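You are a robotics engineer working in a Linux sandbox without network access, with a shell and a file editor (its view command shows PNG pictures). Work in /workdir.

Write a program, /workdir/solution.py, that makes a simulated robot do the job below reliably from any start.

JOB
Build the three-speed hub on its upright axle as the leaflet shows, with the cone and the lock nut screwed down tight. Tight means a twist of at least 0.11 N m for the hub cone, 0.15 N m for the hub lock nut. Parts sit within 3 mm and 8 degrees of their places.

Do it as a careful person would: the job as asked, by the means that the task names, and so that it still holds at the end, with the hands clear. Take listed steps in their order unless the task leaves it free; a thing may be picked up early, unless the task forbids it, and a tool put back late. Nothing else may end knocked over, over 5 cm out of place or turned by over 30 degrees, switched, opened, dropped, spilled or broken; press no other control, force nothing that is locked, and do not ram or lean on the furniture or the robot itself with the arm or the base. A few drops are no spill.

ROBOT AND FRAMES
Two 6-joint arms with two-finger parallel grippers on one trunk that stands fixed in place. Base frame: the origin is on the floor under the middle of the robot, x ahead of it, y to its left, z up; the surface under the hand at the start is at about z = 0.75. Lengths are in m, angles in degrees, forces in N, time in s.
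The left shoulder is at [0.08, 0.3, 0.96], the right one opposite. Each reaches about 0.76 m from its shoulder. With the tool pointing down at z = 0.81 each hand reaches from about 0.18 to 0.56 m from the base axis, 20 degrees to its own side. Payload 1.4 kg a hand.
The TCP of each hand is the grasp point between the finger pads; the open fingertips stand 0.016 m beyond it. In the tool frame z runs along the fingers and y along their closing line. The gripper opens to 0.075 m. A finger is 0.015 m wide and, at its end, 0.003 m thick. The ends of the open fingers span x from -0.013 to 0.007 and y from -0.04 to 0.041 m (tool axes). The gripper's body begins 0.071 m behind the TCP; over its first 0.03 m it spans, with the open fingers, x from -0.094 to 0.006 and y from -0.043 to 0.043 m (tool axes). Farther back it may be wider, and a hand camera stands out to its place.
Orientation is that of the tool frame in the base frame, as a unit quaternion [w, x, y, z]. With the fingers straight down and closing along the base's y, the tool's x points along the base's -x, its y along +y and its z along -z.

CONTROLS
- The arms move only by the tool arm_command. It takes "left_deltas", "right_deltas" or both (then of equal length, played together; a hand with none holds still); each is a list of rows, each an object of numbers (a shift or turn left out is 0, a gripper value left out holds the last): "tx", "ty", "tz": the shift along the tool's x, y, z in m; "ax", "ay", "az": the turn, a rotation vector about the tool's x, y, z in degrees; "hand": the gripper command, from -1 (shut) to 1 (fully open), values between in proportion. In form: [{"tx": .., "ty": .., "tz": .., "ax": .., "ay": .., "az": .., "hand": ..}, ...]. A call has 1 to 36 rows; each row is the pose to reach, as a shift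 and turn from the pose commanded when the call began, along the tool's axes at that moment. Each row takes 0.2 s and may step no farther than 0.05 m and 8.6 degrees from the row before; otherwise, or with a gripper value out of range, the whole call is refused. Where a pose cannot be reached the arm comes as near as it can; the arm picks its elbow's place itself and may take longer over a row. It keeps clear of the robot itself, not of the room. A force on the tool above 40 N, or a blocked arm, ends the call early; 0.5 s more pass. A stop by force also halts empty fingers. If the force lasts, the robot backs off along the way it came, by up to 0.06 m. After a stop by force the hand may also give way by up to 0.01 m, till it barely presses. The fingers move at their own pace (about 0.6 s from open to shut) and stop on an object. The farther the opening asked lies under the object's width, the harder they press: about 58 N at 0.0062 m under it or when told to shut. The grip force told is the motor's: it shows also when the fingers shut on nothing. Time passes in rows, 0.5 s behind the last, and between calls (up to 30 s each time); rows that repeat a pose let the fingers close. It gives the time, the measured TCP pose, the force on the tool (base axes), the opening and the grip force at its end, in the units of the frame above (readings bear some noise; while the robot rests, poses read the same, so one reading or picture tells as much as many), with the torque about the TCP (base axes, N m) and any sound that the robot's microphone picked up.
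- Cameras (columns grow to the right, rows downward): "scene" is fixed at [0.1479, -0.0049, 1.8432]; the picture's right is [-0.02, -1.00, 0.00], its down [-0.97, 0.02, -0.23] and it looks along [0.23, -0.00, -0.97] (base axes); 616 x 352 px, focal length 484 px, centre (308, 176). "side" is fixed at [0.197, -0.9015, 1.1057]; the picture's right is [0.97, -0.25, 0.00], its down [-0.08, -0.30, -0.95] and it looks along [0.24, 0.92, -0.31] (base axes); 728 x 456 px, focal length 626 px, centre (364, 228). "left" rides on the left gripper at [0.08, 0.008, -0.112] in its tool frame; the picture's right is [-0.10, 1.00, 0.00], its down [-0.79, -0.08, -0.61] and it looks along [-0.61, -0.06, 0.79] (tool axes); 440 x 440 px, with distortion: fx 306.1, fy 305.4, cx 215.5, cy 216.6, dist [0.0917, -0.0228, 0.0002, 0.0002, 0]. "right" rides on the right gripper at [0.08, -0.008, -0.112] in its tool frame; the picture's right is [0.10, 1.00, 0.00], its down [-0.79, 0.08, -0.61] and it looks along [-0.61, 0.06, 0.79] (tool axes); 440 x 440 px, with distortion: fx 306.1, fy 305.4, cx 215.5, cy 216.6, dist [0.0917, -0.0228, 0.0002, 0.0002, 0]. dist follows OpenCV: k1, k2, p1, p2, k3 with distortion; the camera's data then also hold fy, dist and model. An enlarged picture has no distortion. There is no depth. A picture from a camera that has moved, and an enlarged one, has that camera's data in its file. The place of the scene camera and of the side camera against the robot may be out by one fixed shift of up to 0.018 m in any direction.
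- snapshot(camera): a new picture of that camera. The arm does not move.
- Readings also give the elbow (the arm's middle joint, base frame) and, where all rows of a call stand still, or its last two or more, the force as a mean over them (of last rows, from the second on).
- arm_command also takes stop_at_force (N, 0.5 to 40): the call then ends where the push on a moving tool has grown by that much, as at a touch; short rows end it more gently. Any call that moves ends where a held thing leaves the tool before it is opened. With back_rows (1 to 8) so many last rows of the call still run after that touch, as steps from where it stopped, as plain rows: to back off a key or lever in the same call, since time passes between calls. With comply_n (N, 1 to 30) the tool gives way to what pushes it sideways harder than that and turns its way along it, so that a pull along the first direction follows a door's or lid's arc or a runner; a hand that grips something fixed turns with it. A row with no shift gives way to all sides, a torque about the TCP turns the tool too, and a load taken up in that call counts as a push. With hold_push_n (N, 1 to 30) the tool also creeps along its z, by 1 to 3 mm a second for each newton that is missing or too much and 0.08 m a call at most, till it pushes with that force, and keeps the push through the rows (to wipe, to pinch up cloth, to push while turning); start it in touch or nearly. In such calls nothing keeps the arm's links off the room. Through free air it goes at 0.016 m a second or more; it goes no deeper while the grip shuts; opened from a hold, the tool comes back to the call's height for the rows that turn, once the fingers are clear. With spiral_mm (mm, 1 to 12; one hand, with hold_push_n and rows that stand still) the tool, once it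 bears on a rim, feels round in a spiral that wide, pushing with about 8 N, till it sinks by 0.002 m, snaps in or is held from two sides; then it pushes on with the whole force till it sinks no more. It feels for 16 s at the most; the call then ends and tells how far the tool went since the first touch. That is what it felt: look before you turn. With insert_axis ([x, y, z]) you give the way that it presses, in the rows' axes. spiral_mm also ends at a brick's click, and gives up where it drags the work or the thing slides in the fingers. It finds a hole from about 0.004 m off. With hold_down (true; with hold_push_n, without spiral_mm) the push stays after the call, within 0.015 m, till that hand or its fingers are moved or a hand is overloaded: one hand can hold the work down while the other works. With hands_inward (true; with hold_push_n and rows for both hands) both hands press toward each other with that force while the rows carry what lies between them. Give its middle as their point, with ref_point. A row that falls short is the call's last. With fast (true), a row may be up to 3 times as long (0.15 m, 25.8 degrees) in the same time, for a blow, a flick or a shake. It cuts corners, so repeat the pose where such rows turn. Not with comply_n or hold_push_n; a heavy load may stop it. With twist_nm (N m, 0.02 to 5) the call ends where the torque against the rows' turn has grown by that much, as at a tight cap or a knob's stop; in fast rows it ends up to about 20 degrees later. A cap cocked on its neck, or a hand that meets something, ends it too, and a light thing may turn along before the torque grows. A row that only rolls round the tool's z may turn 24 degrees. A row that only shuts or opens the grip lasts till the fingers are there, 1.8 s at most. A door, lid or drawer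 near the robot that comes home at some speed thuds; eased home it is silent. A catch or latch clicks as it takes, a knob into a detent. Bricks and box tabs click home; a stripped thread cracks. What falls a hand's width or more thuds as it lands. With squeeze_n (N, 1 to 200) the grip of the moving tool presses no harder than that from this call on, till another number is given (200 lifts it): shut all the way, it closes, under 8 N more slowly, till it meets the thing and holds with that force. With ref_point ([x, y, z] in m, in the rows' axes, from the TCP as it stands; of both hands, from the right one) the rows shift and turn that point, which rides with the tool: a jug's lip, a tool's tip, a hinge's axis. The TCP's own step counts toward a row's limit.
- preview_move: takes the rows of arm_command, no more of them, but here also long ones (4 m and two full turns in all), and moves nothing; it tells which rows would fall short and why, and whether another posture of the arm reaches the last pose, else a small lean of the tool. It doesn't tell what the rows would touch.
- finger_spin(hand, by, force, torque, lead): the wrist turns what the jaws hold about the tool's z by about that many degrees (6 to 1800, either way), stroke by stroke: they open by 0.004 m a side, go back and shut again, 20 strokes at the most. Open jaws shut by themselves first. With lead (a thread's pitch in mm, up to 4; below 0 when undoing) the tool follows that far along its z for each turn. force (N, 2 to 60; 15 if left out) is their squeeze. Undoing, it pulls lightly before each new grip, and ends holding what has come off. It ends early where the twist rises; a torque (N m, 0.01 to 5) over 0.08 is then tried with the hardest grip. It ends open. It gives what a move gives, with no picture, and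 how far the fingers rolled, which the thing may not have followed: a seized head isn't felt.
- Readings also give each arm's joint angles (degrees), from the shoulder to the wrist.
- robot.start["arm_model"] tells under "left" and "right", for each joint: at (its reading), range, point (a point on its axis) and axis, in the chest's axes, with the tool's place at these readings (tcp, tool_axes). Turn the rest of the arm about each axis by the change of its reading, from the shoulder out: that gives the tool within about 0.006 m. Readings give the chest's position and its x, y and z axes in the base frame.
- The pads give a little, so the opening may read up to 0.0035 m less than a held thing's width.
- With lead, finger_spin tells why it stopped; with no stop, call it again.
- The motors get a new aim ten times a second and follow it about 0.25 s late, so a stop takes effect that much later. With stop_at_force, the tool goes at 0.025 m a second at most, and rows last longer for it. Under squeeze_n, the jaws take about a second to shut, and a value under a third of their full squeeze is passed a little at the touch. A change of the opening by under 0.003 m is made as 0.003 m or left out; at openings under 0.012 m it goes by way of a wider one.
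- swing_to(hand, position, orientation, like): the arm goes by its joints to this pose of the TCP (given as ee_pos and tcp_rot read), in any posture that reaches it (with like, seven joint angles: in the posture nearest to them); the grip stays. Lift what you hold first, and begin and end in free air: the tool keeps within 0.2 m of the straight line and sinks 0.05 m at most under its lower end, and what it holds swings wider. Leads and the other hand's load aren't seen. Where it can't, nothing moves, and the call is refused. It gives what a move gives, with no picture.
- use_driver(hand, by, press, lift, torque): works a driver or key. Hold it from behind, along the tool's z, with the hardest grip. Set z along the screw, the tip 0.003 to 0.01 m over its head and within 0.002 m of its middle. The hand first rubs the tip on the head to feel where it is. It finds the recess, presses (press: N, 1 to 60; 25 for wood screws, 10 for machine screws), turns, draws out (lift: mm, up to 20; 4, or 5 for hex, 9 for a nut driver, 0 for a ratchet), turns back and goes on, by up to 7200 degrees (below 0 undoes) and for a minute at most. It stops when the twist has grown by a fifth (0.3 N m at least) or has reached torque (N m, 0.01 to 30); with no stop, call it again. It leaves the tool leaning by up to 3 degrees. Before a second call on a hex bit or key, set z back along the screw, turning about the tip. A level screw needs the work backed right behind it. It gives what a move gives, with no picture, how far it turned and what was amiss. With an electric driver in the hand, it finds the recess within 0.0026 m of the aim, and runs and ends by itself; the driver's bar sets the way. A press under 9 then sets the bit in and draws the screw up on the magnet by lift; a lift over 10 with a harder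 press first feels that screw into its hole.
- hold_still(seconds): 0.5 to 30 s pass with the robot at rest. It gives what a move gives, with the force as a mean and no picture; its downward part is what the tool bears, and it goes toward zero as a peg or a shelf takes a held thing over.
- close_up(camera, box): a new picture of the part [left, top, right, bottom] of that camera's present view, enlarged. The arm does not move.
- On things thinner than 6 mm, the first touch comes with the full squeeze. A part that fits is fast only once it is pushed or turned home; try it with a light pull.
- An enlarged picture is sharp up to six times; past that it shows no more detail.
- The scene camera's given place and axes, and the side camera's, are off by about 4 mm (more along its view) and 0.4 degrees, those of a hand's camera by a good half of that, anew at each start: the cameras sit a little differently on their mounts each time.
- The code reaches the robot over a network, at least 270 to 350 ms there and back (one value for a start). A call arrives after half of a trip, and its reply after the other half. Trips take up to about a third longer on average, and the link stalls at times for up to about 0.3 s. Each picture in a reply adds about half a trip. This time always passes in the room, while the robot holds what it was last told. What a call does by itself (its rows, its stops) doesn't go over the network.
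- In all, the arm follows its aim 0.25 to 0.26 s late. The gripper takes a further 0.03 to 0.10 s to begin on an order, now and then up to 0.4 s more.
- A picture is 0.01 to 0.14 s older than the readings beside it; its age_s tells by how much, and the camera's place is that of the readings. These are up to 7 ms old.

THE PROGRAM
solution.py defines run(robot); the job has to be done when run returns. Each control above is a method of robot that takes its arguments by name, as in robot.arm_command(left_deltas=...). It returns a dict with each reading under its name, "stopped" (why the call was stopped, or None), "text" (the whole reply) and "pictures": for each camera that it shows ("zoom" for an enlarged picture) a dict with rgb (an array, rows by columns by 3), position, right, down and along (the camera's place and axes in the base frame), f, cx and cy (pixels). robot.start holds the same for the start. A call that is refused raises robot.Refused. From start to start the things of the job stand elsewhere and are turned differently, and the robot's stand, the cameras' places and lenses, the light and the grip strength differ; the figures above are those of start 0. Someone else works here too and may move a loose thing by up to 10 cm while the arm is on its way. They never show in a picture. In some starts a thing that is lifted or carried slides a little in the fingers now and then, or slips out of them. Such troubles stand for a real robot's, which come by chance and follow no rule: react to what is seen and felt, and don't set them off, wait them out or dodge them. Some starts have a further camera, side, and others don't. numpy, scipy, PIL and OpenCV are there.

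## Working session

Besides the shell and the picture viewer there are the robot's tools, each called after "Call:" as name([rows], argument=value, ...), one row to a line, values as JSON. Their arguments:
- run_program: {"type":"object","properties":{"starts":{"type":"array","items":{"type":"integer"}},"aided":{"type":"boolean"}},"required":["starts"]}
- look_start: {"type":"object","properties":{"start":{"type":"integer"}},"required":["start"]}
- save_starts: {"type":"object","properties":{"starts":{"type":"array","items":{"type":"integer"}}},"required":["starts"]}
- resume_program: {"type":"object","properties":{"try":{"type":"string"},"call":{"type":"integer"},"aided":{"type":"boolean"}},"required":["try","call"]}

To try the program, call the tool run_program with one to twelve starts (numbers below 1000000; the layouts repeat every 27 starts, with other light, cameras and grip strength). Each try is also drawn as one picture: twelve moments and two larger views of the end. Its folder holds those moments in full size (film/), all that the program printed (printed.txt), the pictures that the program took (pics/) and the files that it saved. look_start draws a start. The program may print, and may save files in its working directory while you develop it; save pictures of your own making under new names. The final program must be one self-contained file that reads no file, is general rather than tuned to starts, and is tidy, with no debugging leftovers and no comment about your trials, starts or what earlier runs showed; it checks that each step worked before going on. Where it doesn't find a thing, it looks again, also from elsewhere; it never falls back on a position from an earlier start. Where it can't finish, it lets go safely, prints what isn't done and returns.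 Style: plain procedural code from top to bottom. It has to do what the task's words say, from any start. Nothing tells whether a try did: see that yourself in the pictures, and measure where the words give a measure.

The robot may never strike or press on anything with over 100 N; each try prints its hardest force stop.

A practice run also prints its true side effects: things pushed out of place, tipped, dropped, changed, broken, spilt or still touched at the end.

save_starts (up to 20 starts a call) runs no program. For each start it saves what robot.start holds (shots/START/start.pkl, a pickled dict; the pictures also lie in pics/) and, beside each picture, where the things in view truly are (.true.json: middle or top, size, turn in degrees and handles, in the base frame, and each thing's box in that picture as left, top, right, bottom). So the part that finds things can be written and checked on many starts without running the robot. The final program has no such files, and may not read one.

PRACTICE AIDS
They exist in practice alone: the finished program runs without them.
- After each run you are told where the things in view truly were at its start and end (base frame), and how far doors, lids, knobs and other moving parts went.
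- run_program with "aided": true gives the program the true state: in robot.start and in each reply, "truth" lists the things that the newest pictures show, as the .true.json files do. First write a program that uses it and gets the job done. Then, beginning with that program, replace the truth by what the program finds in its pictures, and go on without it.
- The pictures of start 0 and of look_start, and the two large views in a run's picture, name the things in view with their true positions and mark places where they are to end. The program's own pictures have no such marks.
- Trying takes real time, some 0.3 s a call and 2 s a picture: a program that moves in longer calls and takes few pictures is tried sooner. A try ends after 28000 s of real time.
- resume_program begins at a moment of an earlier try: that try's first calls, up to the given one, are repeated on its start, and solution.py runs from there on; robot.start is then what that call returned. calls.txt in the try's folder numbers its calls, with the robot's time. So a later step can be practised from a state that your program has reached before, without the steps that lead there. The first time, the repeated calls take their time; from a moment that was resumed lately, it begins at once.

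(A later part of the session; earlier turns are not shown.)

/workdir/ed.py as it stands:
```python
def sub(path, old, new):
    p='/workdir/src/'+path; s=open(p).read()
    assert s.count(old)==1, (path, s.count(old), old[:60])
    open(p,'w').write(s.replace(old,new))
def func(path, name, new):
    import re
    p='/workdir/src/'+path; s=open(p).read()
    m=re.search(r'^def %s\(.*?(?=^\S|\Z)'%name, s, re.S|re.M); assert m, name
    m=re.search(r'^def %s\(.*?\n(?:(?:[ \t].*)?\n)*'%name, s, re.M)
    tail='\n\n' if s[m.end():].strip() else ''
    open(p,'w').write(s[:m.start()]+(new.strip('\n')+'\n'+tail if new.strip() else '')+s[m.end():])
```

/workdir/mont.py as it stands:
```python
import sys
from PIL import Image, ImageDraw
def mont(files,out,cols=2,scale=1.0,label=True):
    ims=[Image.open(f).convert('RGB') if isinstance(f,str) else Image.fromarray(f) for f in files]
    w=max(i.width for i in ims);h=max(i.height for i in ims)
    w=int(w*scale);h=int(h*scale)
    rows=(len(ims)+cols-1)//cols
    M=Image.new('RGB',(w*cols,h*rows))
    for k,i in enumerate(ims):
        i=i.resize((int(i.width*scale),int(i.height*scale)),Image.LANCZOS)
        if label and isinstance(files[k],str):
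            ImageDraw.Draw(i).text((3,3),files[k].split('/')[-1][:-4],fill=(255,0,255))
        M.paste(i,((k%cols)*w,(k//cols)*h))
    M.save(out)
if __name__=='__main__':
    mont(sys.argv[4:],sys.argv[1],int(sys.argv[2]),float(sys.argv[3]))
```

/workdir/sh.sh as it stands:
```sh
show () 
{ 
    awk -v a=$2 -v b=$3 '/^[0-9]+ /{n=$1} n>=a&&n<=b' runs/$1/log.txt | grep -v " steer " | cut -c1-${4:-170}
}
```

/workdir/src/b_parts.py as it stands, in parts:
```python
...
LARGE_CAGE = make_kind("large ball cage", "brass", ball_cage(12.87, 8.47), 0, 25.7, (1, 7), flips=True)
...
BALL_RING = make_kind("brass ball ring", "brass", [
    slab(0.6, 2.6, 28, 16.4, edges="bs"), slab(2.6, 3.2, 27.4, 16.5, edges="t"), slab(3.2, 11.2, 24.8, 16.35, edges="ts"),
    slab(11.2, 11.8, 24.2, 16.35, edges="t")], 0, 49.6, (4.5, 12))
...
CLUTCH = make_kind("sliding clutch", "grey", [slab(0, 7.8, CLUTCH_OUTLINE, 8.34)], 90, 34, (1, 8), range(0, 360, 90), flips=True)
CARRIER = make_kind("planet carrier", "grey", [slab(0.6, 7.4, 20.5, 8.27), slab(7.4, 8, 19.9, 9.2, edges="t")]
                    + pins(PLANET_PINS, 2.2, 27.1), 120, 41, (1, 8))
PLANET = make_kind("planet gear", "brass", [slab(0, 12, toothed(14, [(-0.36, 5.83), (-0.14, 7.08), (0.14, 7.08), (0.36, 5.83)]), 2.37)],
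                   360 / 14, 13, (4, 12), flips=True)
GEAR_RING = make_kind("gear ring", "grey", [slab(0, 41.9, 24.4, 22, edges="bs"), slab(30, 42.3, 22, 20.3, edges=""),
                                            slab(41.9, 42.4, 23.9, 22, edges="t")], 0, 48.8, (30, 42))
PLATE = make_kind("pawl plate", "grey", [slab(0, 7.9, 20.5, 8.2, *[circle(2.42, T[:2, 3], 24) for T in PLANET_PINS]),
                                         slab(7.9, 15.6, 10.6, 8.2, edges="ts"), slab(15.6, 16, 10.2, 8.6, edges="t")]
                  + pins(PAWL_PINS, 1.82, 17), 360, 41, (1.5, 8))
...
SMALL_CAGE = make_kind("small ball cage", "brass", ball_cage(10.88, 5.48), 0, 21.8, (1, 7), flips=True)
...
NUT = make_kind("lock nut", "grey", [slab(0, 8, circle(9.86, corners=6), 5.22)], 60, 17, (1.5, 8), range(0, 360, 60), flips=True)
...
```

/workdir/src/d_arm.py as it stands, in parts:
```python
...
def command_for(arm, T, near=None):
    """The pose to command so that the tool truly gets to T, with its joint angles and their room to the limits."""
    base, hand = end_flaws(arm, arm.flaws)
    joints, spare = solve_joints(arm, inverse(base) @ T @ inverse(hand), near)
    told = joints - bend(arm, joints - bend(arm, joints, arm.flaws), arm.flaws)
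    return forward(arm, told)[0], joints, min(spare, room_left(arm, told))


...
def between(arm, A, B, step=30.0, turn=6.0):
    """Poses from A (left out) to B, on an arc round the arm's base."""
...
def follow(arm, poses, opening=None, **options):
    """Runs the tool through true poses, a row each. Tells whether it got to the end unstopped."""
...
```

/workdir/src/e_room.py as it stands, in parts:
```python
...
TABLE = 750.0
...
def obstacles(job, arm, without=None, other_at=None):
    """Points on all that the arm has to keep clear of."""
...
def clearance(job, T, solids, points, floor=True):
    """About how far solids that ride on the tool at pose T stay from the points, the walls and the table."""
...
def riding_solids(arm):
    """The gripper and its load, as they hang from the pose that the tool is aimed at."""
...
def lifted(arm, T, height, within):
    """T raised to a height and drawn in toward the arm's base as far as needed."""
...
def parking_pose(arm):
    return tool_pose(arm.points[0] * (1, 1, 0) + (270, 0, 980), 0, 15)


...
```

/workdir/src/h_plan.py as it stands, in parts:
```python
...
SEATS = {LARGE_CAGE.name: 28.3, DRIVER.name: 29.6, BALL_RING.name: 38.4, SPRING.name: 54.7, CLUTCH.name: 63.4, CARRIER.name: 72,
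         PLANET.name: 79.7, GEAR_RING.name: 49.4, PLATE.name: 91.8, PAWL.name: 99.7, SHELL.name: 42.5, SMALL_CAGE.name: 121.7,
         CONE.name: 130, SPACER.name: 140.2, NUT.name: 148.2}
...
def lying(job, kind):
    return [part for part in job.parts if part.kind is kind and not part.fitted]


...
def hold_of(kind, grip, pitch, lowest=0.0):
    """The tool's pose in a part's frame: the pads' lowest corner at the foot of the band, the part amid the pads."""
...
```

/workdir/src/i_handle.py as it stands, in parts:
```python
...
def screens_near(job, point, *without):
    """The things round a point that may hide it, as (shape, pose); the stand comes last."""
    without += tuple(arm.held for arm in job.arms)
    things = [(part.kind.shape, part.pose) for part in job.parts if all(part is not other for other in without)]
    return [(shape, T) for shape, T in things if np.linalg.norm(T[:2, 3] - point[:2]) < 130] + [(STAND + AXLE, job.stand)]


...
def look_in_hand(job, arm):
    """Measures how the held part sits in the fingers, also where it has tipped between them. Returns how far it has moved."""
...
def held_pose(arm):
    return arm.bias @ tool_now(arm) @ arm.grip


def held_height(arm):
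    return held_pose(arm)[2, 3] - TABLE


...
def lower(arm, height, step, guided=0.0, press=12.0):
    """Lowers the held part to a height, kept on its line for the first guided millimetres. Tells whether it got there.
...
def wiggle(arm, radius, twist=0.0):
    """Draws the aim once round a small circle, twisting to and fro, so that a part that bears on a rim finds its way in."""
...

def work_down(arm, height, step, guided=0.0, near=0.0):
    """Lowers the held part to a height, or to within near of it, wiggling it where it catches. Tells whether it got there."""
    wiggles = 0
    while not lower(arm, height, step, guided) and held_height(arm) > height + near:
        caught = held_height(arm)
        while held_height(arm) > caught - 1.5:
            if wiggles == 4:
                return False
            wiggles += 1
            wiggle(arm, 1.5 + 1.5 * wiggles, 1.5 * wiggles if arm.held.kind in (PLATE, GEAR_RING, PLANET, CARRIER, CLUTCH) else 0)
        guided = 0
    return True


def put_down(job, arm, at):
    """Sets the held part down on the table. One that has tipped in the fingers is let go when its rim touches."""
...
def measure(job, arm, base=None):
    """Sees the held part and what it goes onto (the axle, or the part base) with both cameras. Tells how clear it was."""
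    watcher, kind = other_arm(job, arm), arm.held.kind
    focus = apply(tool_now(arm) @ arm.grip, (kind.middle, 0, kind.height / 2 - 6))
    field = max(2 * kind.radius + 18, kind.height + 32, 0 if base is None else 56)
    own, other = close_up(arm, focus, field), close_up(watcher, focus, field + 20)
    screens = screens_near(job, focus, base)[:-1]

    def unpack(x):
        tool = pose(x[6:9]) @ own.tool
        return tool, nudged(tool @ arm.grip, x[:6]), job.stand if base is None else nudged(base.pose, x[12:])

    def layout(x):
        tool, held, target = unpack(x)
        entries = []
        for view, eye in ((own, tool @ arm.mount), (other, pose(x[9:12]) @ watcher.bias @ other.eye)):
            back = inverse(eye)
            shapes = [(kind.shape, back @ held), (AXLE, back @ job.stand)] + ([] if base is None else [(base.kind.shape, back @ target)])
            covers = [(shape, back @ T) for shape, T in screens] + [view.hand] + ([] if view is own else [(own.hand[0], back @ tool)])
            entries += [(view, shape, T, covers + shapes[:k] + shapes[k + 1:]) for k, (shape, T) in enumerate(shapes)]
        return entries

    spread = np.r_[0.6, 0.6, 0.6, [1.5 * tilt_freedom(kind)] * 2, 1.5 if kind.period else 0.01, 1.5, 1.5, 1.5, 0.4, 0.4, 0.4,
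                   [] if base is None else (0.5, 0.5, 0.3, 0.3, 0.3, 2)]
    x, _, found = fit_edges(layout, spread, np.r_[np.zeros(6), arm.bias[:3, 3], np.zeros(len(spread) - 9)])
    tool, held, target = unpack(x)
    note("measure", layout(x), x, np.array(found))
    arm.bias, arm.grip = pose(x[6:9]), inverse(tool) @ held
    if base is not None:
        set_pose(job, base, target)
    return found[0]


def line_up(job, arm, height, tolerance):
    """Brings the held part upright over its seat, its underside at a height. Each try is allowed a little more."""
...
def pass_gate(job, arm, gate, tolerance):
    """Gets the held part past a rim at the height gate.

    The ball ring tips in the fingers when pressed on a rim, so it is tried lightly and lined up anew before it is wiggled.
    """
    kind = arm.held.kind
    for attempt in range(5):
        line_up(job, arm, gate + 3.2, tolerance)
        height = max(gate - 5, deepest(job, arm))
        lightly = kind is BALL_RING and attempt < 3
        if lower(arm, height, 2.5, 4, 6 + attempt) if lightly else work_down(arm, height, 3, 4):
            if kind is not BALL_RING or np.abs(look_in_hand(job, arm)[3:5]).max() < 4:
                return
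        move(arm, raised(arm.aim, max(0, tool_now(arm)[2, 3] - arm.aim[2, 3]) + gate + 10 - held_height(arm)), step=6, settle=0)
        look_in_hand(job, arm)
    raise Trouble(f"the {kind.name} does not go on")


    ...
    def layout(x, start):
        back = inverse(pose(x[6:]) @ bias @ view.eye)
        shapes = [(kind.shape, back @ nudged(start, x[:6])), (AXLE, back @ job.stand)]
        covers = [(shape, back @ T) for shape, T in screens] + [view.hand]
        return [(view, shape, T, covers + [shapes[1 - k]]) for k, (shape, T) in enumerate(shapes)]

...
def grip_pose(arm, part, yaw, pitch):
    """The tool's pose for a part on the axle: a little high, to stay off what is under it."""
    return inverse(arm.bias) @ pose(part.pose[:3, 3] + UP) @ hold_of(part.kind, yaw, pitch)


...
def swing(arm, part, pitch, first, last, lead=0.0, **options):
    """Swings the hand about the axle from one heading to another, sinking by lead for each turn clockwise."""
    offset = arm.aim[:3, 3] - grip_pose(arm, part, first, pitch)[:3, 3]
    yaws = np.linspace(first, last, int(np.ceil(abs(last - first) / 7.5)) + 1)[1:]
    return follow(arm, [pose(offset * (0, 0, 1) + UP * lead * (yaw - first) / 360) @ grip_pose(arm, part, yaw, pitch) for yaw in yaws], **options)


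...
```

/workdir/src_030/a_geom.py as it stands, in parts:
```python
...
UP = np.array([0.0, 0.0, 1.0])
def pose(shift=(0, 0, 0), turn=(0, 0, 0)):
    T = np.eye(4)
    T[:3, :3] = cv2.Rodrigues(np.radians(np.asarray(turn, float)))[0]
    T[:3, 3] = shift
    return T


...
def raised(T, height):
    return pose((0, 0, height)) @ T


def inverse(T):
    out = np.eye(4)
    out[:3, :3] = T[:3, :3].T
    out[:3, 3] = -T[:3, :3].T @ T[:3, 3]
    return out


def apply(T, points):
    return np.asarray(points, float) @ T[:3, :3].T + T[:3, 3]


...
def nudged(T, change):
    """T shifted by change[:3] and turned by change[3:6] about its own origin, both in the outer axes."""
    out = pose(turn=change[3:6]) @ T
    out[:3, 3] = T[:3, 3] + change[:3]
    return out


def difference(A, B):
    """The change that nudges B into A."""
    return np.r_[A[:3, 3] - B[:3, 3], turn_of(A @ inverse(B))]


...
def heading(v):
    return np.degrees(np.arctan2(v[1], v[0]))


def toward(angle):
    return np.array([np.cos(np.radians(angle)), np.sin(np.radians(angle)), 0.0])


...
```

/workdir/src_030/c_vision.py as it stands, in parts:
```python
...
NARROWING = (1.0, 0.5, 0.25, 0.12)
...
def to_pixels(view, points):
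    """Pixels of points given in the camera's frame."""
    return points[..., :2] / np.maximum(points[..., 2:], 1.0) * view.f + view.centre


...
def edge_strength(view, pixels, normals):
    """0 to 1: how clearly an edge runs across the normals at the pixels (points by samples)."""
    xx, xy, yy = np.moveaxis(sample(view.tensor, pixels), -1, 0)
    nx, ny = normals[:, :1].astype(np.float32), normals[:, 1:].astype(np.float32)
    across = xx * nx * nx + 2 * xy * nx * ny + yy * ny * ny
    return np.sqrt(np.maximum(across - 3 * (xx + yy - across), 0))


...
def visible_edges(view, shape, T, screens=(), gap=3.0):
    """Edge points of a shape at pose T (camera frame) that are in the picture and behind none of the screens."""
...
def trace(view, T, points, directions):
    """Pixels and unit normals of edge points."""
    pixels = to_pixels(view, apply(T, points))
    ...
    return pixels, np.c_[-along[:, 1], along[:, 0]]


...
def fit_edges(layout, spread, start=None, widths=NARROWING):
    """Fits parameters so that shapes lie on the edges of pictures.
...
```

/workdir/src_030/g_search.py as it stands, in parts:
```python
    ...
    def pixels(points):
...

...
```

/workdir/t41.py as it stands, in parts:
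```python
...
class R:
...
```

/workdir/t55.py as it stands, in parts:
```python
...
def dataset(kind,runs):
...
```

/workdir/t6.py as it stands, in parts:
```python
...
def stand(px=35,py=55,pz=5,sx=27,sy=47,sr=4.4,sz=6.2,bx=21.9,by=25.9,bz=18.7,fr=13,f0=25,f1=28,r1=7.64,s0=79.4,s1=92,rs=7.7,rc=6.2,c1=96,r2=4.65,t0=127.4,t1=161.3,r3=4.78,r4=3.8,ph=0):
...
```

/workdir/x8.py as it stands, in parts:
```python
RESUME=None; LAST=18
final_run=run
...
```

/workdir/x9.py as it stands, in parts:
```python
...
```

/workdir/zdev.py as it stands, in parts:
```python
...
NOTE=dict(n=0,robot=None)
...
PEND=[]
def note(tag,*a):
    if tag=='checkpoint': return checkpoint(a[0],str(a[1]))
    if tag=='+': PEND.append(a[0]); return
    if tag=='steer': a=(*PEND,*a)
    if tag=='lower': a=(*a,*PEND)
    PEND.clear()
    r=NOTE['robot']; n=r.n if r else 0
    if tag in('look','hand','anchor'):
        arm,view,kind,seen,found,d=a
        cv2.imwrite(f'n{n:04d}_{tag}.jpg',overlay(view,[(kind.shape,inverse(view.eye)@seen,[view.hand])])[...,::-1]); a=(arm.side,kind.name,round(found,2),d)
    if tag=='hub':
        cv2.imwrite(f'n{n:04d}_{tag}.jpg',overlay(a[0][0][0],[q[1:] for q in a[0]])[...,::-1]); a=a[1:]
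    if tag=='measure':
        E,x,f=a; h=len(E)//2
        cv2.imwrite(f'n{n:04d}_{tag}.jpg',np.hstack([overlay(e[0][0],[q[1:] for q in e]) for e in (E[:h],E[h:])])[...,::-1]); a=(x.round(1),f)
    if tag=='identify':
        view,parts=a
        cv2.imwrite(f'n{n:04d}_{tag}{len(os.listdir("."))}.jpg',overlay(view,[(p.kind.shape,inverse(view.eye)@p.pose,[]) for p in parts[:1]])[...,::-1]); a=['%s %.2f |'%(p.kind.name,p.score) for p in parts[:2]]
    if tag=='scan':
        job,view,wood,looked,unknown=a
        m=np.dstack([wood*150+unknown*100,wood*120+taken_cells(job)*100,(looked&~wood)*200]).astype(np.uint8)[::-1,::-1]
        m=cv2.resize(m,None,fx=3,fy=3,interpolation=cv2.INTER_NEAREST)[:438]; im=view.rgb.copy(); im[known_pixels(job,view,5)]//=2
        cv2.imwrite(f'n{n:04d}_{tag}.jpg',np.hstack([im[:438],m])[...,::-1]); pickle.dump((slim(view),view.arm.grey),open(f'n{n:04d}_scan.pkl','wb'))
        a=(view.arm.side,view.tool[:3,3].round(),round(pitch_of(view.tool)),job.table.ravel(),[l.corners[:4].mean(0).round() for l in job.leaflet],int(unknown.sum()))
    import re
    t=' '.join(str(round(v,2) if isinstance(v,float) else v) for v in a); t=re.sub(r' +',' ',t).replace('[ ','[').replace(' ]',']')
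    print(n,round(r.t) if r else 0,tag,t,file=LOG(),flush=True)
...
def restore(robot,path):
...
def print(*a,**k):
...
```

```bash
cd /workdir; sed -n 100,187p src/d_arm.py; grep -n "best_shift\|locate(" src/*.py | cut -c1-170; d=runs/032_start13; python3 mont.py m.png 2 0.7 $d/n0806_measure.jpg $d/n0845_measure.jpg; grep -h WAY runs/032_*/log.txt | awk '$NF>4.5' | cut -d' ' -f4- | sort | paste - - -;  grep -E "WAY (lock|hub shell)" runs/032_start2[35]/log.txt
```

```text
def reaches(arm, T, margin=3.0):
    return command_for(arm, T)[2] >= margin


def stretch(arm, T):
    """By how many degrees the elbow is straighter at a pose than is good: nearly stretched, the arm steers badly."""
    return max(0.0, 62 - command_for(arm, T)[1][2])


def bearing(arm, point):
    return heading(np.subtract(point[:2], arm.points[0, :2]))


def extent(arm, point):
    return np.linalg.norm(np.subtract(point[:2], arm.points[0, :2]))


def take_readings(arm, reply):
    w, x, y, z = reply[arm.side + "_tcp_rot"]
    arm.read = pose(np.multiply(reply[arm.side + "_ee_pos"], 1000), Rotation.from_quat([x, y, z, w]).as_rotvec(degrees=True))
    arm.width = reply[arm.side + "_width"] * 1000
    arm.reply = reply


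def check_load(arm):
    if arm.held and "left the tool" in (arm.reply["stopped"] or ""):
        part, arm.held = arm.held, None
        part.pose = tool_now(arm) @ arm.grip
        raise Lost(part, "slipped out of the fingers")


def tool_now(arm):
    return true_pose(arm, arm.read)


def between(arm, A, B, step=30.0, turn=6.0):
    """Poses from A (left out) to B, on an arc round the arm's base."""
    base = pose(arm.points[0])
    angles = bearing(arm, A[:3, 3]), bearing(arm, B[:3, 3])
    first, last = (spin(-angle) @ inverse(base) @ T for angle, T in zip(angles, (A, B)))
    change, swing = difference(last, first), angles[1] - angles[0]
    length = np.hypot(np.linalg.norm(change[:3]), np.radians(swing) * max(extent(arm, A[:3, 3]), extent(arm, B[:3, 3])))
    count = int(np.ceil(max(length / step, (np.linalg.norm(change[3:]) + abs(swing)) / turn, 1)))
    return [base @ spin(angles[0] + swing * share) @ nudged(first, change * share) for share in np.arange(1, count + 1) / count]


def row_to(arm, command):
    step = inverse(arm.command) @ command
    return dict(zip(("tx", "ty", "tz", "ax", "ay", "az"), np.r_[step[:3, 3] / 1000, turn_of(step)].tolist()))


def follow(arm, poses, opening=None, **options):
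    """Runs the tool through true poses, a row each. Tells whether it got to the end unstopped."""
    joints, fingers = None, {} if opening is None else {"hand": float(np.clip(2 * opening / WIDEST - 1, -1, 1))}
    for first in range(0, len(poses), 36):
        rows = []
        for T in poses[first:first + 36]:
            command, joints, _ = command_for(arm, T, joints)
            rows.append({**row_to(arm, command), **fingers})
        try:
            reply = arm.robot.arm_command(**{arm.side + "_deltas": rows}, **options)
        except arm.robot.Refused as refusal:
            raise Trouble(f"the {arm.side} arm refused a move: {refusal}") from refusal
        take_readings(arm, reply)
        arm.opening = arm.opening if opening is None else opening
        if reply["stopped"] or "out of reach" in reply["text"]:
            arm.command, arm.aim, arm.adrift = arm.read, tool_now(arm), True
            check_load(arm)
            return False
        arm.command, arm.aim = command, T
    return True


def meets_body(arm, T):
    """Asks the robot whether its own body would keep the arm from coming down to a pose, with a little to spare."""
    poses = between(arm, arm.aim, raised(T, 130), 120, 30) + [pose((-4, 0, -3)) @ T]
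    try:
        text = arm.robot.preview_move(**{arm.side + "_deltas": [row_to(arm, command_for(arm, S)[0]) for S in poses]})["text"]
    except arm.robot.Refused:
        return False
    note("preview", arm.side, T[:3, 3], yaw_of(T), pitch_of(T), len(poses), text[:150])
    return f"row {len(poses)}: the arm would meet the robot's body" in text


def move(arm, goal, step=20.0, settle=2, **options):
    return follow(arm, between(arm, arm.aim, goal, step) + [goal] * settle, **options)


src/c_vision.py:76:def best_shift(view, pixels, normals, reach):
src/c_vision.py:141:def locate(views, shape, guess, spread, reach=0.0, screens=(), widths=NARROWING, bare=False):
src/c_vision.py:156:        shift = best_shift(view, *trace(view, back @ guess, points, directions), reach * view.f / apply(back, middle)[2])[0]
src/f_survey.py:16:    rough = locate(views[:1], rims, frame, spread, reach=5, widths=(1, 0.5), bare=True)[0]
src/f_survey.py:17:    fine, found = locate(views[1:], rims, rough, spread, widths=(0.7, 0.35, 0.17, 0.1), bare=True)
src/f_survey.py:66:    rough, found = max((locate([view], STAND + AXLE, guess @ spin(turn), spread, reach, widths=(6, 3, 1.5, 1)) for turn in ((-3, 0, 3) if reach > 8 els
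src/f_survey.py:69:    fine, found = locate([near], STAND + AXLE, rough, spread, widths=(1.5, 0.7, 0.4))
src/g_search.py:83:    fits = [locate([view], kind.shape, at, spread, reach, screens)]
src/g_search.py:88:        fits += [locate([view], kind.shape, T, spread, 2, screens) for T in turned[:1 + int(kind.period // 120)]]
src/i_handle.py:16:    seen, found = locate([view], kind.shape, part.pose, spread, reach, screens)
src/i_handle.py:38:    seen, found = locate([view], kind.shape, view.tool @ arm.grip, spread, 5, screens)
src/i_handle.py:43:            tipped, better = locate([view], kind.shape, view.tool @ grip, spread, 8, screens)
src/i_handle.py:259:    seen, found = locate([view], STAND + AXLE, job.stand, (2, 2, 2, 0.2, 0.2, 0.2), 4, screens, (1.5, 0.7, 0.4))
blue pawl left 30 90 4.0 -14.46 5.78	blue pawl left 30 90 4.0 -15.61 5.16	blue pawl left 30 90 4.0 -15.61 5.42
blue pawl left 30 90 4.0 -20.22 4.6	blue pawl left 30 90 4.0 -20.22 6.56	blue pawl left 30 90 4.0 -20.95 5.42
blue pawl left 30 90 4.0 -23.19 4.89	blue pawl left 30 90 4.0 -23.19 5.31	blue pawl left 30 90 4.0 -24.63 5.85
blue pawl left 30 90 4.0 -26.5 4.87	blue pawl right 25 90 4.0 14.97 4.83	blue pawl right 30 90 4.0 16.74 5.92
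blue pawl right 30 90 4.0 20.45 5.23	blue pawl right 30 90 4.0 23.79 5.31	blue pawl right 30 90 4.0 23.79 5.33
blue pawl right 30 90 4.0 30.45 6.64	blue pawl right 35 90 4.0 29.38 5.91	blue pawl right 40 90 4.0 33.48 5.79
blue pawl right 40 90 4.0 33.48 6.83	gear ring right 25 100 4.0 6.71 4.97	hub shell right 50 10 4.0 33.48 4.87
lock nut right 45 60 4.0 20.45 4.97	pawl plate left 30 150 4.0 -26.5 4.81	planet gear left 40 240 4.0 -18.27 6.0
planet gear left 40 270 4.0 -26.5 5.15	planet gear left 40 280 4.0 -14.46 4.56	planet gear left 40 280 4.0 -24.63 5.36
planet gear left 40 290 4.0 -18.27 5.81	planet gear left 40 330 4.0 -15.61 5.87	planet gear left 40 330 4.0 -18.47 4.6
planet gear left 50 310 4.0 -22.84 7.3	planet gear right 40 0 4.0 12.47 4.81	planet gear right 40 350 4.0 33.48 5.69
planet gear right 40 70 4.0 20.7 5.13		
runs/032_start23/log.txt:918 1319 WAY hub shell right 50 0 4.0 33.18 4.16
runs/032_start23/log.txt:1224 1834 WAY lock nut right 45 0 4.0 33.18 3.33
runs/032_start23/log.txt:1426 2165 WAY lock nut left 30 300 4.0 -15.61 2.19
runs/032_start25/log.txt:1120 1631 WAY hub shell right 45 350 4.0 30.45 3.64
runs/032_start25/log.txt:1597 2413 WAY lock nut right 45 60 4.0 20.45 4.97
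```

View /workdir/m.png

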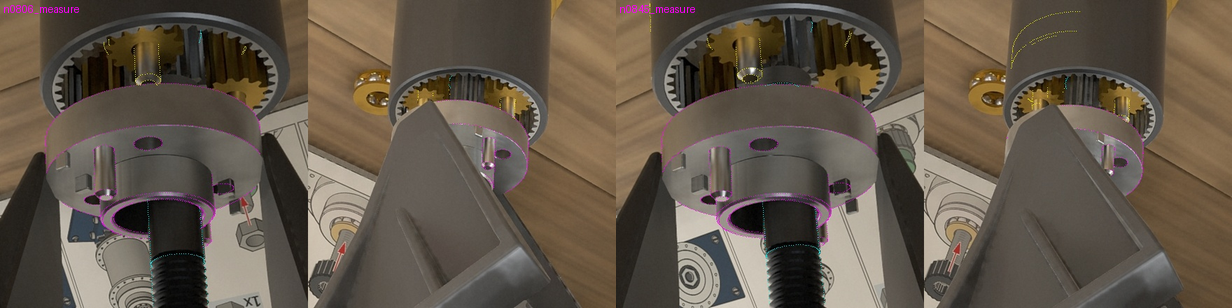

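```bash
cd /workdir; . ./sh.sh; d=runs/032_start23; python3 mont.py m.png 2 0.7 $d/n1314_measure.jpg $d/n1339_measure.jpg $d/n1378_measure.jpg $d/n1391_measure.jpg; show 032_start25 1135 1290 190 | grep -vE "measure|hand right" | head -32
```

```text
1136 1654 adrift right False [-13.48 -1.03 -17.95 0.01 3.98 -0.26]
1141 1662 line up [12.48 9.42 -9.47 1.8 -2.82 0.01]
1145 1669 line up [2.13 -2.47 1.71 0.07 -0.37 0.]
1148 1673 lower 155.9 [-0.8 -0.9 158.3 -0.7] [-0.2 0.6 156.9 -3.7] [0.1 -0.8 155.6 -2.2]
1150 1676 lower 116 [-1.9 -1. 118.8 -1.9] [-2. 0.3 116.7 -3.6]
1152 1676 line up [4.08 -2.08 -4.56 0.14 -0.3 0.]
1158 1687 line up [-1. 0.31 -0.63 -0.29 0.23 -0.]
1161 1691 lower 104 [0.3 0.6 111.3 -2.] [0.5 0.7 109.2 0.4] [-1.7 -0.1 103.6 -1.3]
1163 1691 line up [0.71 0.64 -8.4 -0.11 0.11 -0.]
1169 1701 line up [-0.38 -0.65 0.79 -0.28 0.35 0.]
1175 1711 line up [-0.07 -1.57 1.89 -0.3 0.21 -0.]
1179 1717 line up [-0.05 1.13 0.31 -0.04 0.03 -0.]
1182 1721 line up [0.49 -0.45 1.03 -0.17 0.11 -0.]
1187 1727 lower 87 [0.7 0.2 92.6 -1.4] [1.3 0.5 92. -0.6] [1.3 1. 92.1 -0.2] [3.4 1.6 92.1 0.7] [3.5 1.8 92.3 0.1]
1188 1730 wiggle 3.0 92.51 [4.0, 3.4, -0.8]
1189 1733 wiggle 4.5 92.19 [2.2, 1.3, 0.8]
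1190 1736 wiggle 6.0 92.72 [9.9, 6.4, 0.6]
1191 1740 wiggle 7.5 92.49 [9.0, 4.5, 1.9]
1195 1741 line up [-0.29 1.28 2.77 -0.48 -0.43 0.]
1199 1748 line up [1.7 -1.16 1.06 0.19 -0.15 -0.]
1205 1758 line up [-0.17 -0.4 -1.2 0.16 0.1 -0.]
1211 1765 lower 87 [-0.4 -0.1 93.9 -2.4] [0.8 -0.3 93. -1.8] [1.6 0.5 92.1 -0.4] [2.7 1.1 92.2 2.2] [2.9 1.4 91.8 2.3] [3.5 1.7 91.9 2.]
1212 1768 wiggle 3.0 91.79 [2.9, 1.3, 2.0]
1213 1772 wiggle 4.5 91.89 [3.5, 2.8, 2.6]
1214 1775 wiggle 6.0 91.38 [-6.3, -4.0, -0.9]
1215 1778 wiggle 7.5 91.48 [-4.6, -2.5, 0.3]
1219 1779 line up [1.67 0.47 2.66 1.35 -3.19 0.03]
1225 1791 line up [-0.02 -1.08 0.83 0.09 -0.16 0.]
1231 1801 line up [-1.07 -0.54 -3.69 -0.13 0.22 0.]
1237 1812 line up [0.54 -0.57 0.43 0.03 0.06 0.]
1242 1818 lower 87 [0.3 0. 93.9 -2.] [0.4 0.1 92.4 -2.1] [2.2 1.2 91.9 -1.3] [3.8 1.8 92. 0.3] [3.3 1.9 92.3 0.9]
1243 1821 wiggle 3.0 92.11 [-0.6, 0.3, -1.0]
```

View /workdir/m.png

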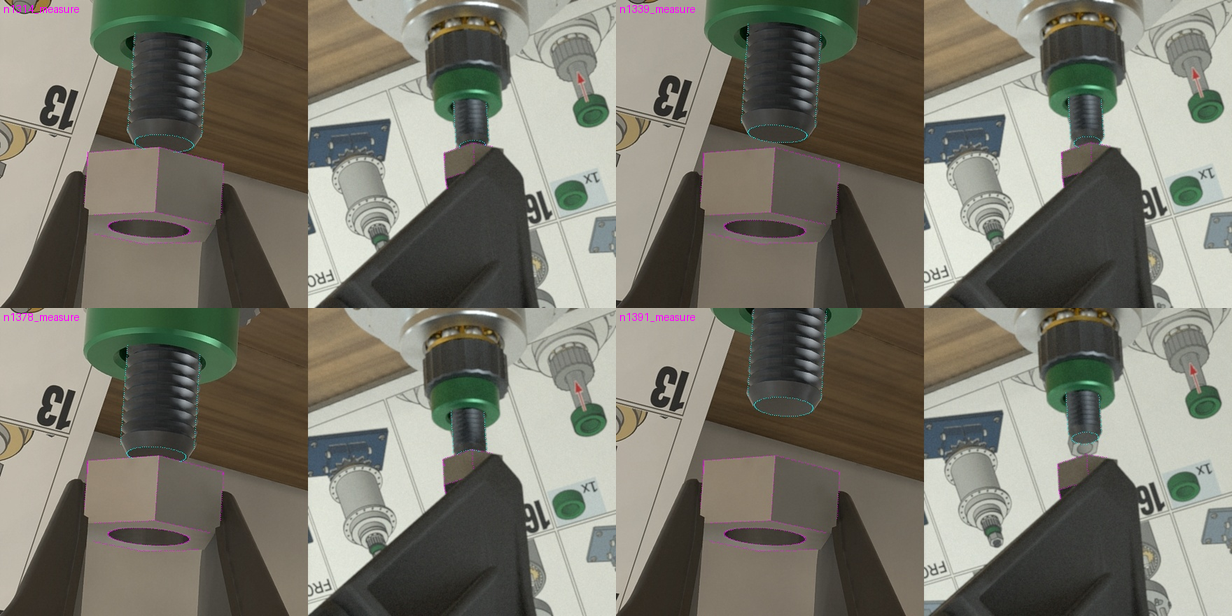

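```bash
cd /workdir; cp -r src src_032; cat > e1.py <<'E'
from ed import *
func('c_vision.py','best_shift','''def shift_scores(view, pixels, normals, reach):
    """How well edge points lie on edges when shifted, on a square grid from -reach to reach pixels. Also gives the grid's line."""
    keep = np.linspace(0, len(pixels) - 1, min(len(pixels), 300)).astype(int)
    grid = np.linspace(-reach, reach, 2 * int(np.clip(reach, 1, 24)) + 1)
    soft = SimpleNamespace(tensor=cv2.GaussianBlur(view.tensor, (0, 0), 0.6 * (grid[1] - grid[0])))
    strength = edge_strength(soft, pixels[keep, None] + np.stack(np.meshgrid(grid, grid), -1).reshape(-1, 2), normals[keep])
    return (strength / (strength + 0.02)).mean(0).reshape(len(grid), -1), grid


def peaks(score, most):
    """The indices of an array's highest local maxima."""
    tops = np.argwhere(score == ndimage.maximum_filter(score, 5))
    return tops[np.argsort(-score[tuple(tops.T)])[:most]]


def best_shifts(view, pixels, normals, reach, most):
    """The shifts in the picture, within reach pixels, that lay the edge points best on edges."""
    score, grid = shift_scores(view, pixels, normals, reach)
    return grid[peaks(score * (1 - 0.1 * (grid ** 2 + grid[:, None] ** 2) / reach ** 2), most)[:, ::-1]]
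''')
func('c_vision.py','locate','''def refit_shifted(layout, spread, fit, first, reach):
    """Tries a fit anew with the three shifts from parameter first on searched within reach, as it may have caught wrong edges."""
    x, line = fit[0], np.linspace(-reach, reach, 25)
    moves = np.stack(np.meshgrid(line, line, line, indexing="ij"), -1)
    moved, total = [layout(x + step) for step in np.eye(len(x))[first:first + 3]], np.zeros(moves.shape[:3])
    for k, (view, shape, T, screens) in enumerate(layout(x)):
        points, directions = visible_edges(view, shape, T, screens)
        if len(points) >= 10 and not np.allclose(moved[0][k][2], T):
            middle = points.mean(0)
            slope = np.array([to_pixels(view, apply(other[k][2], middle)) for other in moved]) - to_pixels(view, apply(T, middle))
            score, grid = shift_scores(view, *trace(view, T, points, directions), reach * view.f / apply(T, middle)[2])
            total += ndimage.map_coordinates(score, np.moveaxis((moves @ slope - grid[0]) / (grid[1] - grid[0]), -1, 0)[::-1], order=1)
    for move in line[peaks(total * (1 - 0.1 * (moves ** 2).sum(-1) / reach ** 2), 2)]:
        if np.linalg.norm(move) > 0.9:
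            other = fit_edges(layout, spread, x + move @ np.eye(len(x))[first:first + 3])
            fit = other if sum(other[2]) > sum(fit[2]) + 0.04 else fit
    return fit


def locate(views, shape, guess, spread, reach=0.0, screens=(), widths=NARROWING, bare=False, tries=1):
    """Fits a shape's pose in the room to views from one camera. Returns the pose and the share of its edges found.

    spread is how far the guess may be out (three shifts, three turns), reach how many millimetres to search round it.
    screens are other things, as (shape, pose in the room); unless bare, the camera's own gripper hides things too.
    With several tries, the guess itself is the first of them.
    """
    seen = [(view, inverse(view.eye)) for view in views]
    covers = [[(other, back @ T) for other, T in screens] + ([] if bare else [view.hand]) for view, back in seen]
    spread, starts = np.asarray(spread, float), [] if reach and tries == 1 else [np.zeros(6)]
    if reach:
        view, back = seen[0]
        points, directions = visible_edges(view, shape, back @ guess, covers[0])
        if len(points) < 10:
            return guess, 0.0
        middle = apply(guess, points.mean(0))
        slope = (to_pixels(view, apply(back, middle + np.diag(spread[:3]))) - to_pixels(view, apply(back, middle))).T
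        shifts = best_shifts(view, *trace(view, back @ guess, points, directions), reach * view.f / apply(back, middle)[2], tries - len(starts))
        starts += [np.r_[spread[:3] * np.linalg.lstsq(slope, shift, rcond=None)[0], 0, 0, 0] for shift in shifts]
    fits = [fit_edges(lambda x: [(view, shape, back @ nudged(guess, x), cover) for (view, back), cover in zip(seen, covers)],
                      spread, start, widths) for start in starts]
    x, _, found = max(fits, key=lambda fit: np.mean(fit[2]) - 0.01 * np.linalg.norm(fit[0] / spread))
    return nudged(guess, x), float(np.mean(found))
''')
sub('i_handle.py','part.pose, spread, reach, screens)','part.pose, spread, reach, screens, tries=3)')
sub('i_handle.py','view.tool @ arm.grip, spread, 5, screens)','view.tool @ arm.grip, spread, 5, screens, tries=4)')
sub('i_handle.py','screens, (1.5, 0.7, 0.4))','screens, (1.5, 0.7, 0.4), tries=3)')
sub('i_handle.py','''    screens = screens_near(job, focus, base)[:-1]

    def unpack(x):
        tool = pose(x[6:9]) @ own.tool
        return tool, nudged(tool @ arm.grip, x[:6]), job.stand if base is None else nudged(base.pose, x[12:])''','''    screens = screens_near(job, focus, base)[:-1]
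    centred = job.stand if base is None else pose((*job.stand[:2, 3], TABLE + SEATS[base.kind.name]), (0, 0, heading(base.pose[:, 0])))

    def unpack(x):
        tool = pose(x[6:9]) @ own.tool
        return tool, nudged(tool @ arm.grip, x[:6]), centred if base is None else nudged(centred, x[12:])''')
sub('i_handle.py','''[] if base is None else (0.5, 0.5, 0.3, 0.3, 0.3, 2)]
    x, _, found = fit_edges(layout, spread, np.r_[np.zeros(6), arm.bias[:3, 3], np.zeros(len(spread) - 9)])
''','''[] if base is None else (0.3, 0.3, 0.3, 0.2, 0.2, 2)]
    fit = fit_edges(layout, spread, np.r_[np.zeros(6), arm.bias[:3, 3], np.zeros(len(spread) - 9)])
    note("first", fit[0][6:9], np.array(fit[2]))
    x, _, found = refit_shifted(layout, spread, fit, 6, 6)
''')
func('i_handle.py','wiggle','''def wiggle(arm, middle, radius, twist=0.0):
    """Draws the aim once round a small circle, twisting to and fro, so that a part that bears on a rim finds its way in."""
    angles = np.arange(0, 450, 45)
    sizes = np.minimum(np.minimum(np.arange(1, 11), np.arange(10, 0, -1)) / 2, 1)
    follow(arm, [nudged(middle, size * np.r_[radius * toward(angle), 0, 0, twist * np.sin(np.radians(2 * angle))])
                 for angle, size in zip(angles, sizes)] + [middle])
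''')
func('i_handle.py','work_down','''def work_down(arm, height, step, guided=0.0, near=0.0):
    """Lowers the held part to a height, or to within near of it, wiggling it where it catches. Tells whether it got there."""
    line, wiggles = held_pose(arm), 0
    while not lower(arm, height, step, guided) and held_height(arm) > height + near:
        caught = held_height(arm)
        while held_height(arm) > caught - 1.5:
            if wiggles == 4:
                return False
            wiggles += 1
            back = np.clip((line - held_pose(arm))[:3, 3], -4, 4) * (1, 1, 0) * (guided > 0)
            wiggle(arm, pose(back) @ arm.aim, 1.5 + 1.5 * wiggles, 1.5 * wiggles * (arm.held.kind in (PLATE, GEAR_RING, PLANET, CARRIER, CLUTCH)))
            note("wiggle", wiggles, (held_pose(arm) - line)[:2, 3], held_height(arm), arm.reply[arm.side + "_force"])
        guided = 0
    return True
''')
sub('i_handle.py','''    for attempt in range(5):
        line_up(job, arm, gate + 3.2, tolerance)
''','''    for attempt in range(5):
        line_up(job, arm, gate + 3.2, tolerance)
        line = held_pose(arm)
''')
sub('i_handle.py','''            if kind is not BALL_RING or np.abs(look_in_hand(job, arm)[3:5]).max() < 4:
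                return
''','''            beside = np.hypot(*(held_pose(arm) - line)[:2, 3]) > tolerance + 6
            if not beside and (kind is not BALL_RING or np.abs(look_in_hand(job, arm)[3:5]).max() < 4):
                return
''')
sub('i_handle.py','/ 7.5)) + 1)[1:]\n    return follow(arm, [pose(offset * (0, 0, 1) + UP * lead * (yaw - first) / 360) @ grip_pose(arm, part, yaw, pitch) for yaw in yaws], **options)',
'''/ 7.5)) + 1)
    poses = [pose(offset * (0, 0, 1) + UP * lead * (yaw - first) / 360) @ grip_pose(arm, part, yaw, pitch) for yaw in yaws]
    return follow(arm, between(arm, arm.aim, poses[1], 20, 8)[:-1] + poses[1:], **options) if len(poses) > 1 else True''')
sub('../zdev.py',"    if tag=='+': PEND.append(a[0]); return\n","    if tag=='+': PEND.append(a[0]); return\n    if tag=='first': NOTE['first']=a; return\n")
sub('../zdev.py',"a=(x.round(1),f)\n","a=(x.round(1),f)+(('REFIT from',*NOTE['first']) if np.abs(NOTE['first'][0]-x[6:9]).max()>.01 else ())\n")
E
python3 e1.py; head -12 src/a_geom.py; ./mk.sh zdev.py x8.py
cat > t60.py <<'E'
exec(open('t41.py').read().split('def dry')[0])
def why(job,arm,start,goal):
    solids, points = riding_solids(arm), obstacles(job, arm)
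    ends = [(T, clearance(job, T, solids, points)) for T in (start, goal)]; print('ends',[e[1] for e in ends])
    lowest = min(start[2, 3], goal[2, 3]); margin,widening=6,(0.12,0.12,0.004)
    for within in (1000,330):
      for height in [lowest] + [z for z in (830, 870, 910, 950, 990, 1030) if z > lowest + 5]:
        corners = [start, lifted(arm, start, height, within), lifted(arm, goal, height, within), goal]; joints=None
        for T in (T for A, B in zip(corners, corners[1:]) for T in between(arm, A, B, 10, 4)):
            needed = min([margin] + [gap - 1.5 + np.linalg.norm((T - end)[:3, 3] * widening) for end, gap in ends])
            _, joints, spare = command_for(arm, T, joints); c=clearance(job,T,solids,points)
            if spare<.5 or c<needed: print(within,round(height),(T-goal)[:3,3].round(),'spare %.0f c %.1f need %.1f'%(spare,c,needed)); break
        else: print(within,height,'ok')
for run,cp,kind,side,pitch,grip,gap,low in (('032_start26',4,CLUTCH,0,10,0,4,0),('032_start18',0,NUT,1,10,300,2.5,5.4)):
    job=restore(R(),f'runs/{run}/cp_{cp}.pkl'); arm=job.arms[side]; part=lying(job,kind)[0]
    for a in job.arms: a.aim=parking_pose(a)
    arm.width=arm.opening=kind.width+2*gap
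    why(job,arm,arm.aim,raised(part.pose@hold_of(kind,grip,pitch,low),kind.height-kind.band[0]+12))
E
python3 t60.py
```

```text
from contextlib import suppress
from types import SimpleNamespace

import cv2
import numpy as np
from scipy.spatial import ConvexHull
from scipy.spatial.transform import Rotation


class Trouble(Exception):
    """A step did not work out."""

undefined ndimage in peaks
undefined ndimage in refit_shifted
ends [np.float64(66.55596985493318), np.float64(3.4134454252721724)]
1000 785.6140053611847 ok
1000 830 [-9. -4. 44.] spare 8 c 1.4 need 3.1
1000 870 [-15.  -7.  47.] spare 10 c 0.6 need 3.9
1000 910 [-16.  -8.  44.] spare 11 c 1.5 need 4.1
1000 950 [-26. -12.  52.] spare 14 c 4.1 need 5.3
1000 990 [-39. -18.  55.] spare 17 c 5.8 need 6.0
1000 1030 [-307. -165.  244.] spare -0 c 60.1 need 6.0
330 786 [-180. -104.   25.] spare 37 c 1.2 need 6.0
330 830 [-43. -20.  11.] spare 24 c 2.6 need 6.0
330 870 [-41. -19.  19.] spare 24 c 1.6 need 6.0
330 910 [-45. -21.  31.] spare 23 c 4.6 need 6.0
330 950 [-42. -20.  38.] spare 21 c 1.6 need 6.0
330 990 [-44. -20.  49.] spare 20 c 3.6 need 6.0
330 1030 [-307. -165.  244.] spare -0 c 60.1 need 6.0
ends [np.float64(66.36278465493322), np.float64(1.3972517770905029)]
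1000 790 [-44.  70.  51.] spare 38 c 3.3 need 6.0
1000 830 [-27.  46.  66.] spare 30 c 3.2 need 6.0
1000 870 [-27.  36.  94.] spare 23 c 4.6 need 5.3
1000 910 [-27.  25. 125.] spare 13 c 4.1 need 4.3
1000 950 [-41.  17. 141.] spare 11 c 4.9 need 5.2
1000 990 [-50.  21. 137.] spare 15 c 5.4 need 6.0
1000 1030 [-57.  24.  99.] spare 25 c 4.2 need 6.0
330 790 [-166.   70.    0.] spare 58 c 3.6 need 6.0
330 830 [-140.   59.   34.] spare 50 c 4.9 need 6.0
330 870 [-108.   45.   52.] spare 43 c 2.0 need 6.0
330 910 [-91.  38.  66.] spare 38 c 3.9 need 6.0
330 950 [-73.  31.  71.] spare 34 c 1.7 need 6.0
330 990 [-68.  28.  82.] spare 31 c 4.0 need 6.0
330 1030 [-64.  27.  93.] spare 28 c 5.5 need 6.0
```

```bash
cd /workdir; sed -i 's/^from scipy.spatial import ConvexHull/from scipy import ndimage\nfrom scipy.spatial import ConvexHull/' src/a_geom.py; sed "s/^RESUME=None; LAST=18/RESUME=('032_start15',14); LAST=15/" x8.py > x9.py; ./mk.sh zdev.py x9.py
cat > t61.py <<'E'
exec(open('t55.py').read().split("def test")[0])
for kind in (LARGE_CAGE,SMALL_CAGE):
  D=dataset(kind,sorted(glob.glob('runs/032_start*')))
  for e in D:
    T1,f1=locate([e['looks'][0]],kind.shape,e['pose'],(15,15,1,.3,.3,.01),15,tries=3); T1=pose(T1[:3,3])
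    T2,f2=locate([e['looks'][1]],kind.shape,T1,(3,3,1,.3,.3,.01),3,tries=3); T2=pose(T2[:3,3])
    g=inverse(e['looks'][1].tool)@T2; o=[]; t=time.time()
    for v in e['hands']:
        S,f=locate([v],kind.shape,v.tool@g,(2,2,2,4,4,.01),5,tries=4); o+=[round(f,2),difference(S,v.tool@g)[:5].round(1)]; g=inverse(v.tool)@S
    print(e['d'][9:],round(f1,2),round(f2,2),*o,round(time.time()-t,1))
E
python3 t61.py
```

```text
start0 0.59 0.63 0.6 [-1.2  0.9  0.1 -0.1 -0.2] 0.6 [ 0.4  0.1 -0.1  0.   0.1] 0.4
start11 0.59 0.59 0.54 [ 0.2  0.9 -0.1 -0.4 -0.3] 0.57 [-0.2 -0.1  0.   0.   0.2] 0.4
start13 0.63 0.63 0.59 [ 0.1 -0.6  0.2  0.3  0.4] 0.58 [ 0.5  0.2 -0.1 -0.   0. ] 0.4
start14 0.61 0.61 0.6 [-0.5  0.3  0.1 -0.   0.1] 0.56 [-0.7  0.2  0.2 -0.1  0.2] 0.4
start15 0.62 0.64 0.6 [-0.9 -0.3  0.1  0.3  0. ] 0.61 [ 0.1 -0.1 -0.  -0.1  0.1] 0.4
start16 0.59 0.6 0.59 [-0.7  0.5  0.1  0.3  0.2] 0.6 [ 0.7 -0.3 -0.2  0.  -0. ] 0.4
start18 0.61 0.61 0.42 [ 3.6 -3.5 -0.2  0.1 -0.3] 0.59 [-4.5  1.5  0.3 -0.3  0.3] 0.3
start22 0.61 0.63 0.59 [ 0.1 -0.4  0.1  0.1 -0.2] 0.6 [-0.  -0.  -0.  -0.   0.1] 0.4
start23 0.56 0.61 0.61 [-0.4 -1.7 -0.   0.3  0.3] 0.59 [ 0.3 -0.1 -0.1  0.   0. ] 0.4
start25 0.62 0.63 0.6 [-0.9  0.3  0.1  0.1  0.1] 0.59 [ 0.3  0.1 -0.1 -0.  -0. ] 0.3
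start26 0.64 0.63 0.48 [ 2.7  9.2 -1.6 -0.9  0.8] 0.51 [ 1.9  1.  -0.1 -0.  -0.1] 0.3
start0 0.66 0.67 0.61 [-0.6  0.8  0.1 -0.2  0. ] 0.6 [ 0.4  0.  -0.2 -0.2 -0.1] 0.3
start11 0.65 0.66 0.59 [-0.6 -0.2  0.3 -0.1  0.1] 0.59 [ 0.   0.  -0.  -0.1  0.1] 0.3
start13 0.67 0.67 0.61 [-0.3  0.2  0.3  0.1  0.2] 0.59 [ 0.3 -0.1 -0.2  0.1  0.1] 0.4
start14 0.65 0.65 0.6 [ 0.4 -0.2  0.2 -0.1 -0.4] 0.6 [ 0.3  0.2 -0.2  0.   0. ] 0.4
start15 0.68 0.66 0.58 [-0.4  0.1  0.3  0.3 -0. ] 0.6 [-0.1 -0.  -0.  -0.1  0.3] 0.3
start16 0.62 0.63 0.6 [-0.3 -1.3  0.2 -0.1  0.2] 0.59 [-0.1 -0.1  0.  -0.1  0.1] 0.4
start18 0.67 0.66 0.6 [-1.  -0.9  0.2 -0.   0.2] 0.59 [ 0.2 -0.1 -0.1  0.1  0.1] 0.4
start22 0.66 0.67 0.62 [-0.7  0.1  0.2 -0.1  0. ] 0.6 [ 0.3  0.  -0.1 -0.1 -0.1] 0.4
start23 0.61 0.63 0.37 [ 4.8  1.5 -0.3  2.3 -2.2] 0.59 [-4.7 -4.   0.5 -2.9  1.8] 0.4
start24 0.65 0.66 0.61 [-1.3 -0.8  0.1 -0.3  0.1] 0.59 [ 0.   0.  -0.   0.1  0. ] 0.4
start25 0.62 0.64 0.59 [-0.2  0.3  0.3  0.1 -0.1] 0.58 [-0.2 -0.1  0.1 -0.1  0.1] 0.4
start26 0.65 0.66 0.61 [-0.3 -0.4  0.3 -0.1  0.2] 0.61 [ 0.2  0.1 -0.1 -0.   0.1] 0.4
```

Call:
resume_program(try="032_start15", call=975)

```text
start 15: the program ran to its end; ended at 1497 s after 45 calls; force stops 0; side effects: none; picture: runs/033_start15/film.png
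truly, at the start (base frame, m): large hub ball cage middle [0.401, 0.252, 0.753], turned 78.0 degrees; sprocket driver middle [0.525, 0.262, 0.762], turned -45.0 degrees; brass ball ring middle [0.482, 0.412, 0.756], turned -78.0 degrees; red clutch spring middle [0.557, -0.055, 0.754], turned -97.0 degrees; sliding clutch middle [0.441, 0.189, 0.754], turned 161.0 degrees; planet carrier middle [0.26, 0.028, 0.764], turned -176.0 degrees; toothed gear ring middle [0.435, -0.161, 0.771], turned -44.0 degrees; pawl plate middle [0.417, -0.236, 0.759], turned -72.0 degrees; hub shell middle [0.262, -0.071, 0.792], turned 85.0 degrees; small hub ball cage middle [0.494, 0.141, 0.753], turned 75.0 degrees; green axle spacer middle [0.314, 0.073, 0.754], turned 107.0 degrees; planet gear middle [0.348, -0.089, 0.756], turned 98.0 degrees; planet gear middle [0.294, 0.272, 0.756], turned 112.0 degrees; planet gear middle [0.389, 0.136, 0.756], turned -5.0 degrees; blue pawl middle [0.497, -0.236, 0.755], turned -5.0 degrees; blue pawl middle [0.568, 0.046, 0.755], turned 31.0 degrees
truly, at the end (base frame, m): large hub ball cage middle [0.445, 0.045, 0.782], turned 74.0 degrees; sprocket driver middle [0.445, 0.045, 0.793], turned -58.0 degrees; brass ball ring middle [0.445, 0.045, 0.795], turned -102.0 degrees; sliding clutch middle [0.445, 0.045, 0.819], turned -161.0 degrees; planet carrier middle [0.445, 0.045, 0.836], turned -79.0 degrees; toothed gear ring middle [0.445, 0.045, 0.822], turned -43.0 degrees; pawl plate middle [0.444, 0.044, 0.851], turned 161.0 degrees; hub shell middle [0.445, 0.045, 0.835], turned 129.0 degrees; small hub ball cage middle [0.445, 0.045, 0.876], turned 79.0 degrees; green axle spacer middle [0.314, 0.073, 0.754], turned 107.0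 degrees; planet gear middle [0.459, 0.047, 0.837], turned -147.0 degrees; planet gear middle [0.435, 0.056, 0.837], turned 125.0 degrees; planet gear middle [0.44, 0.031, 0.837], turned 10.0 degrees; blue pawl middle [0.428, 0.044, 0.855], turned 160.0 degrees; blue pawl middle [0.461, 0.044, 0.855], turned -20.0 degrees; hub cone middle [0.659, -0.344, 0.755], turned 129.0 degrees
```

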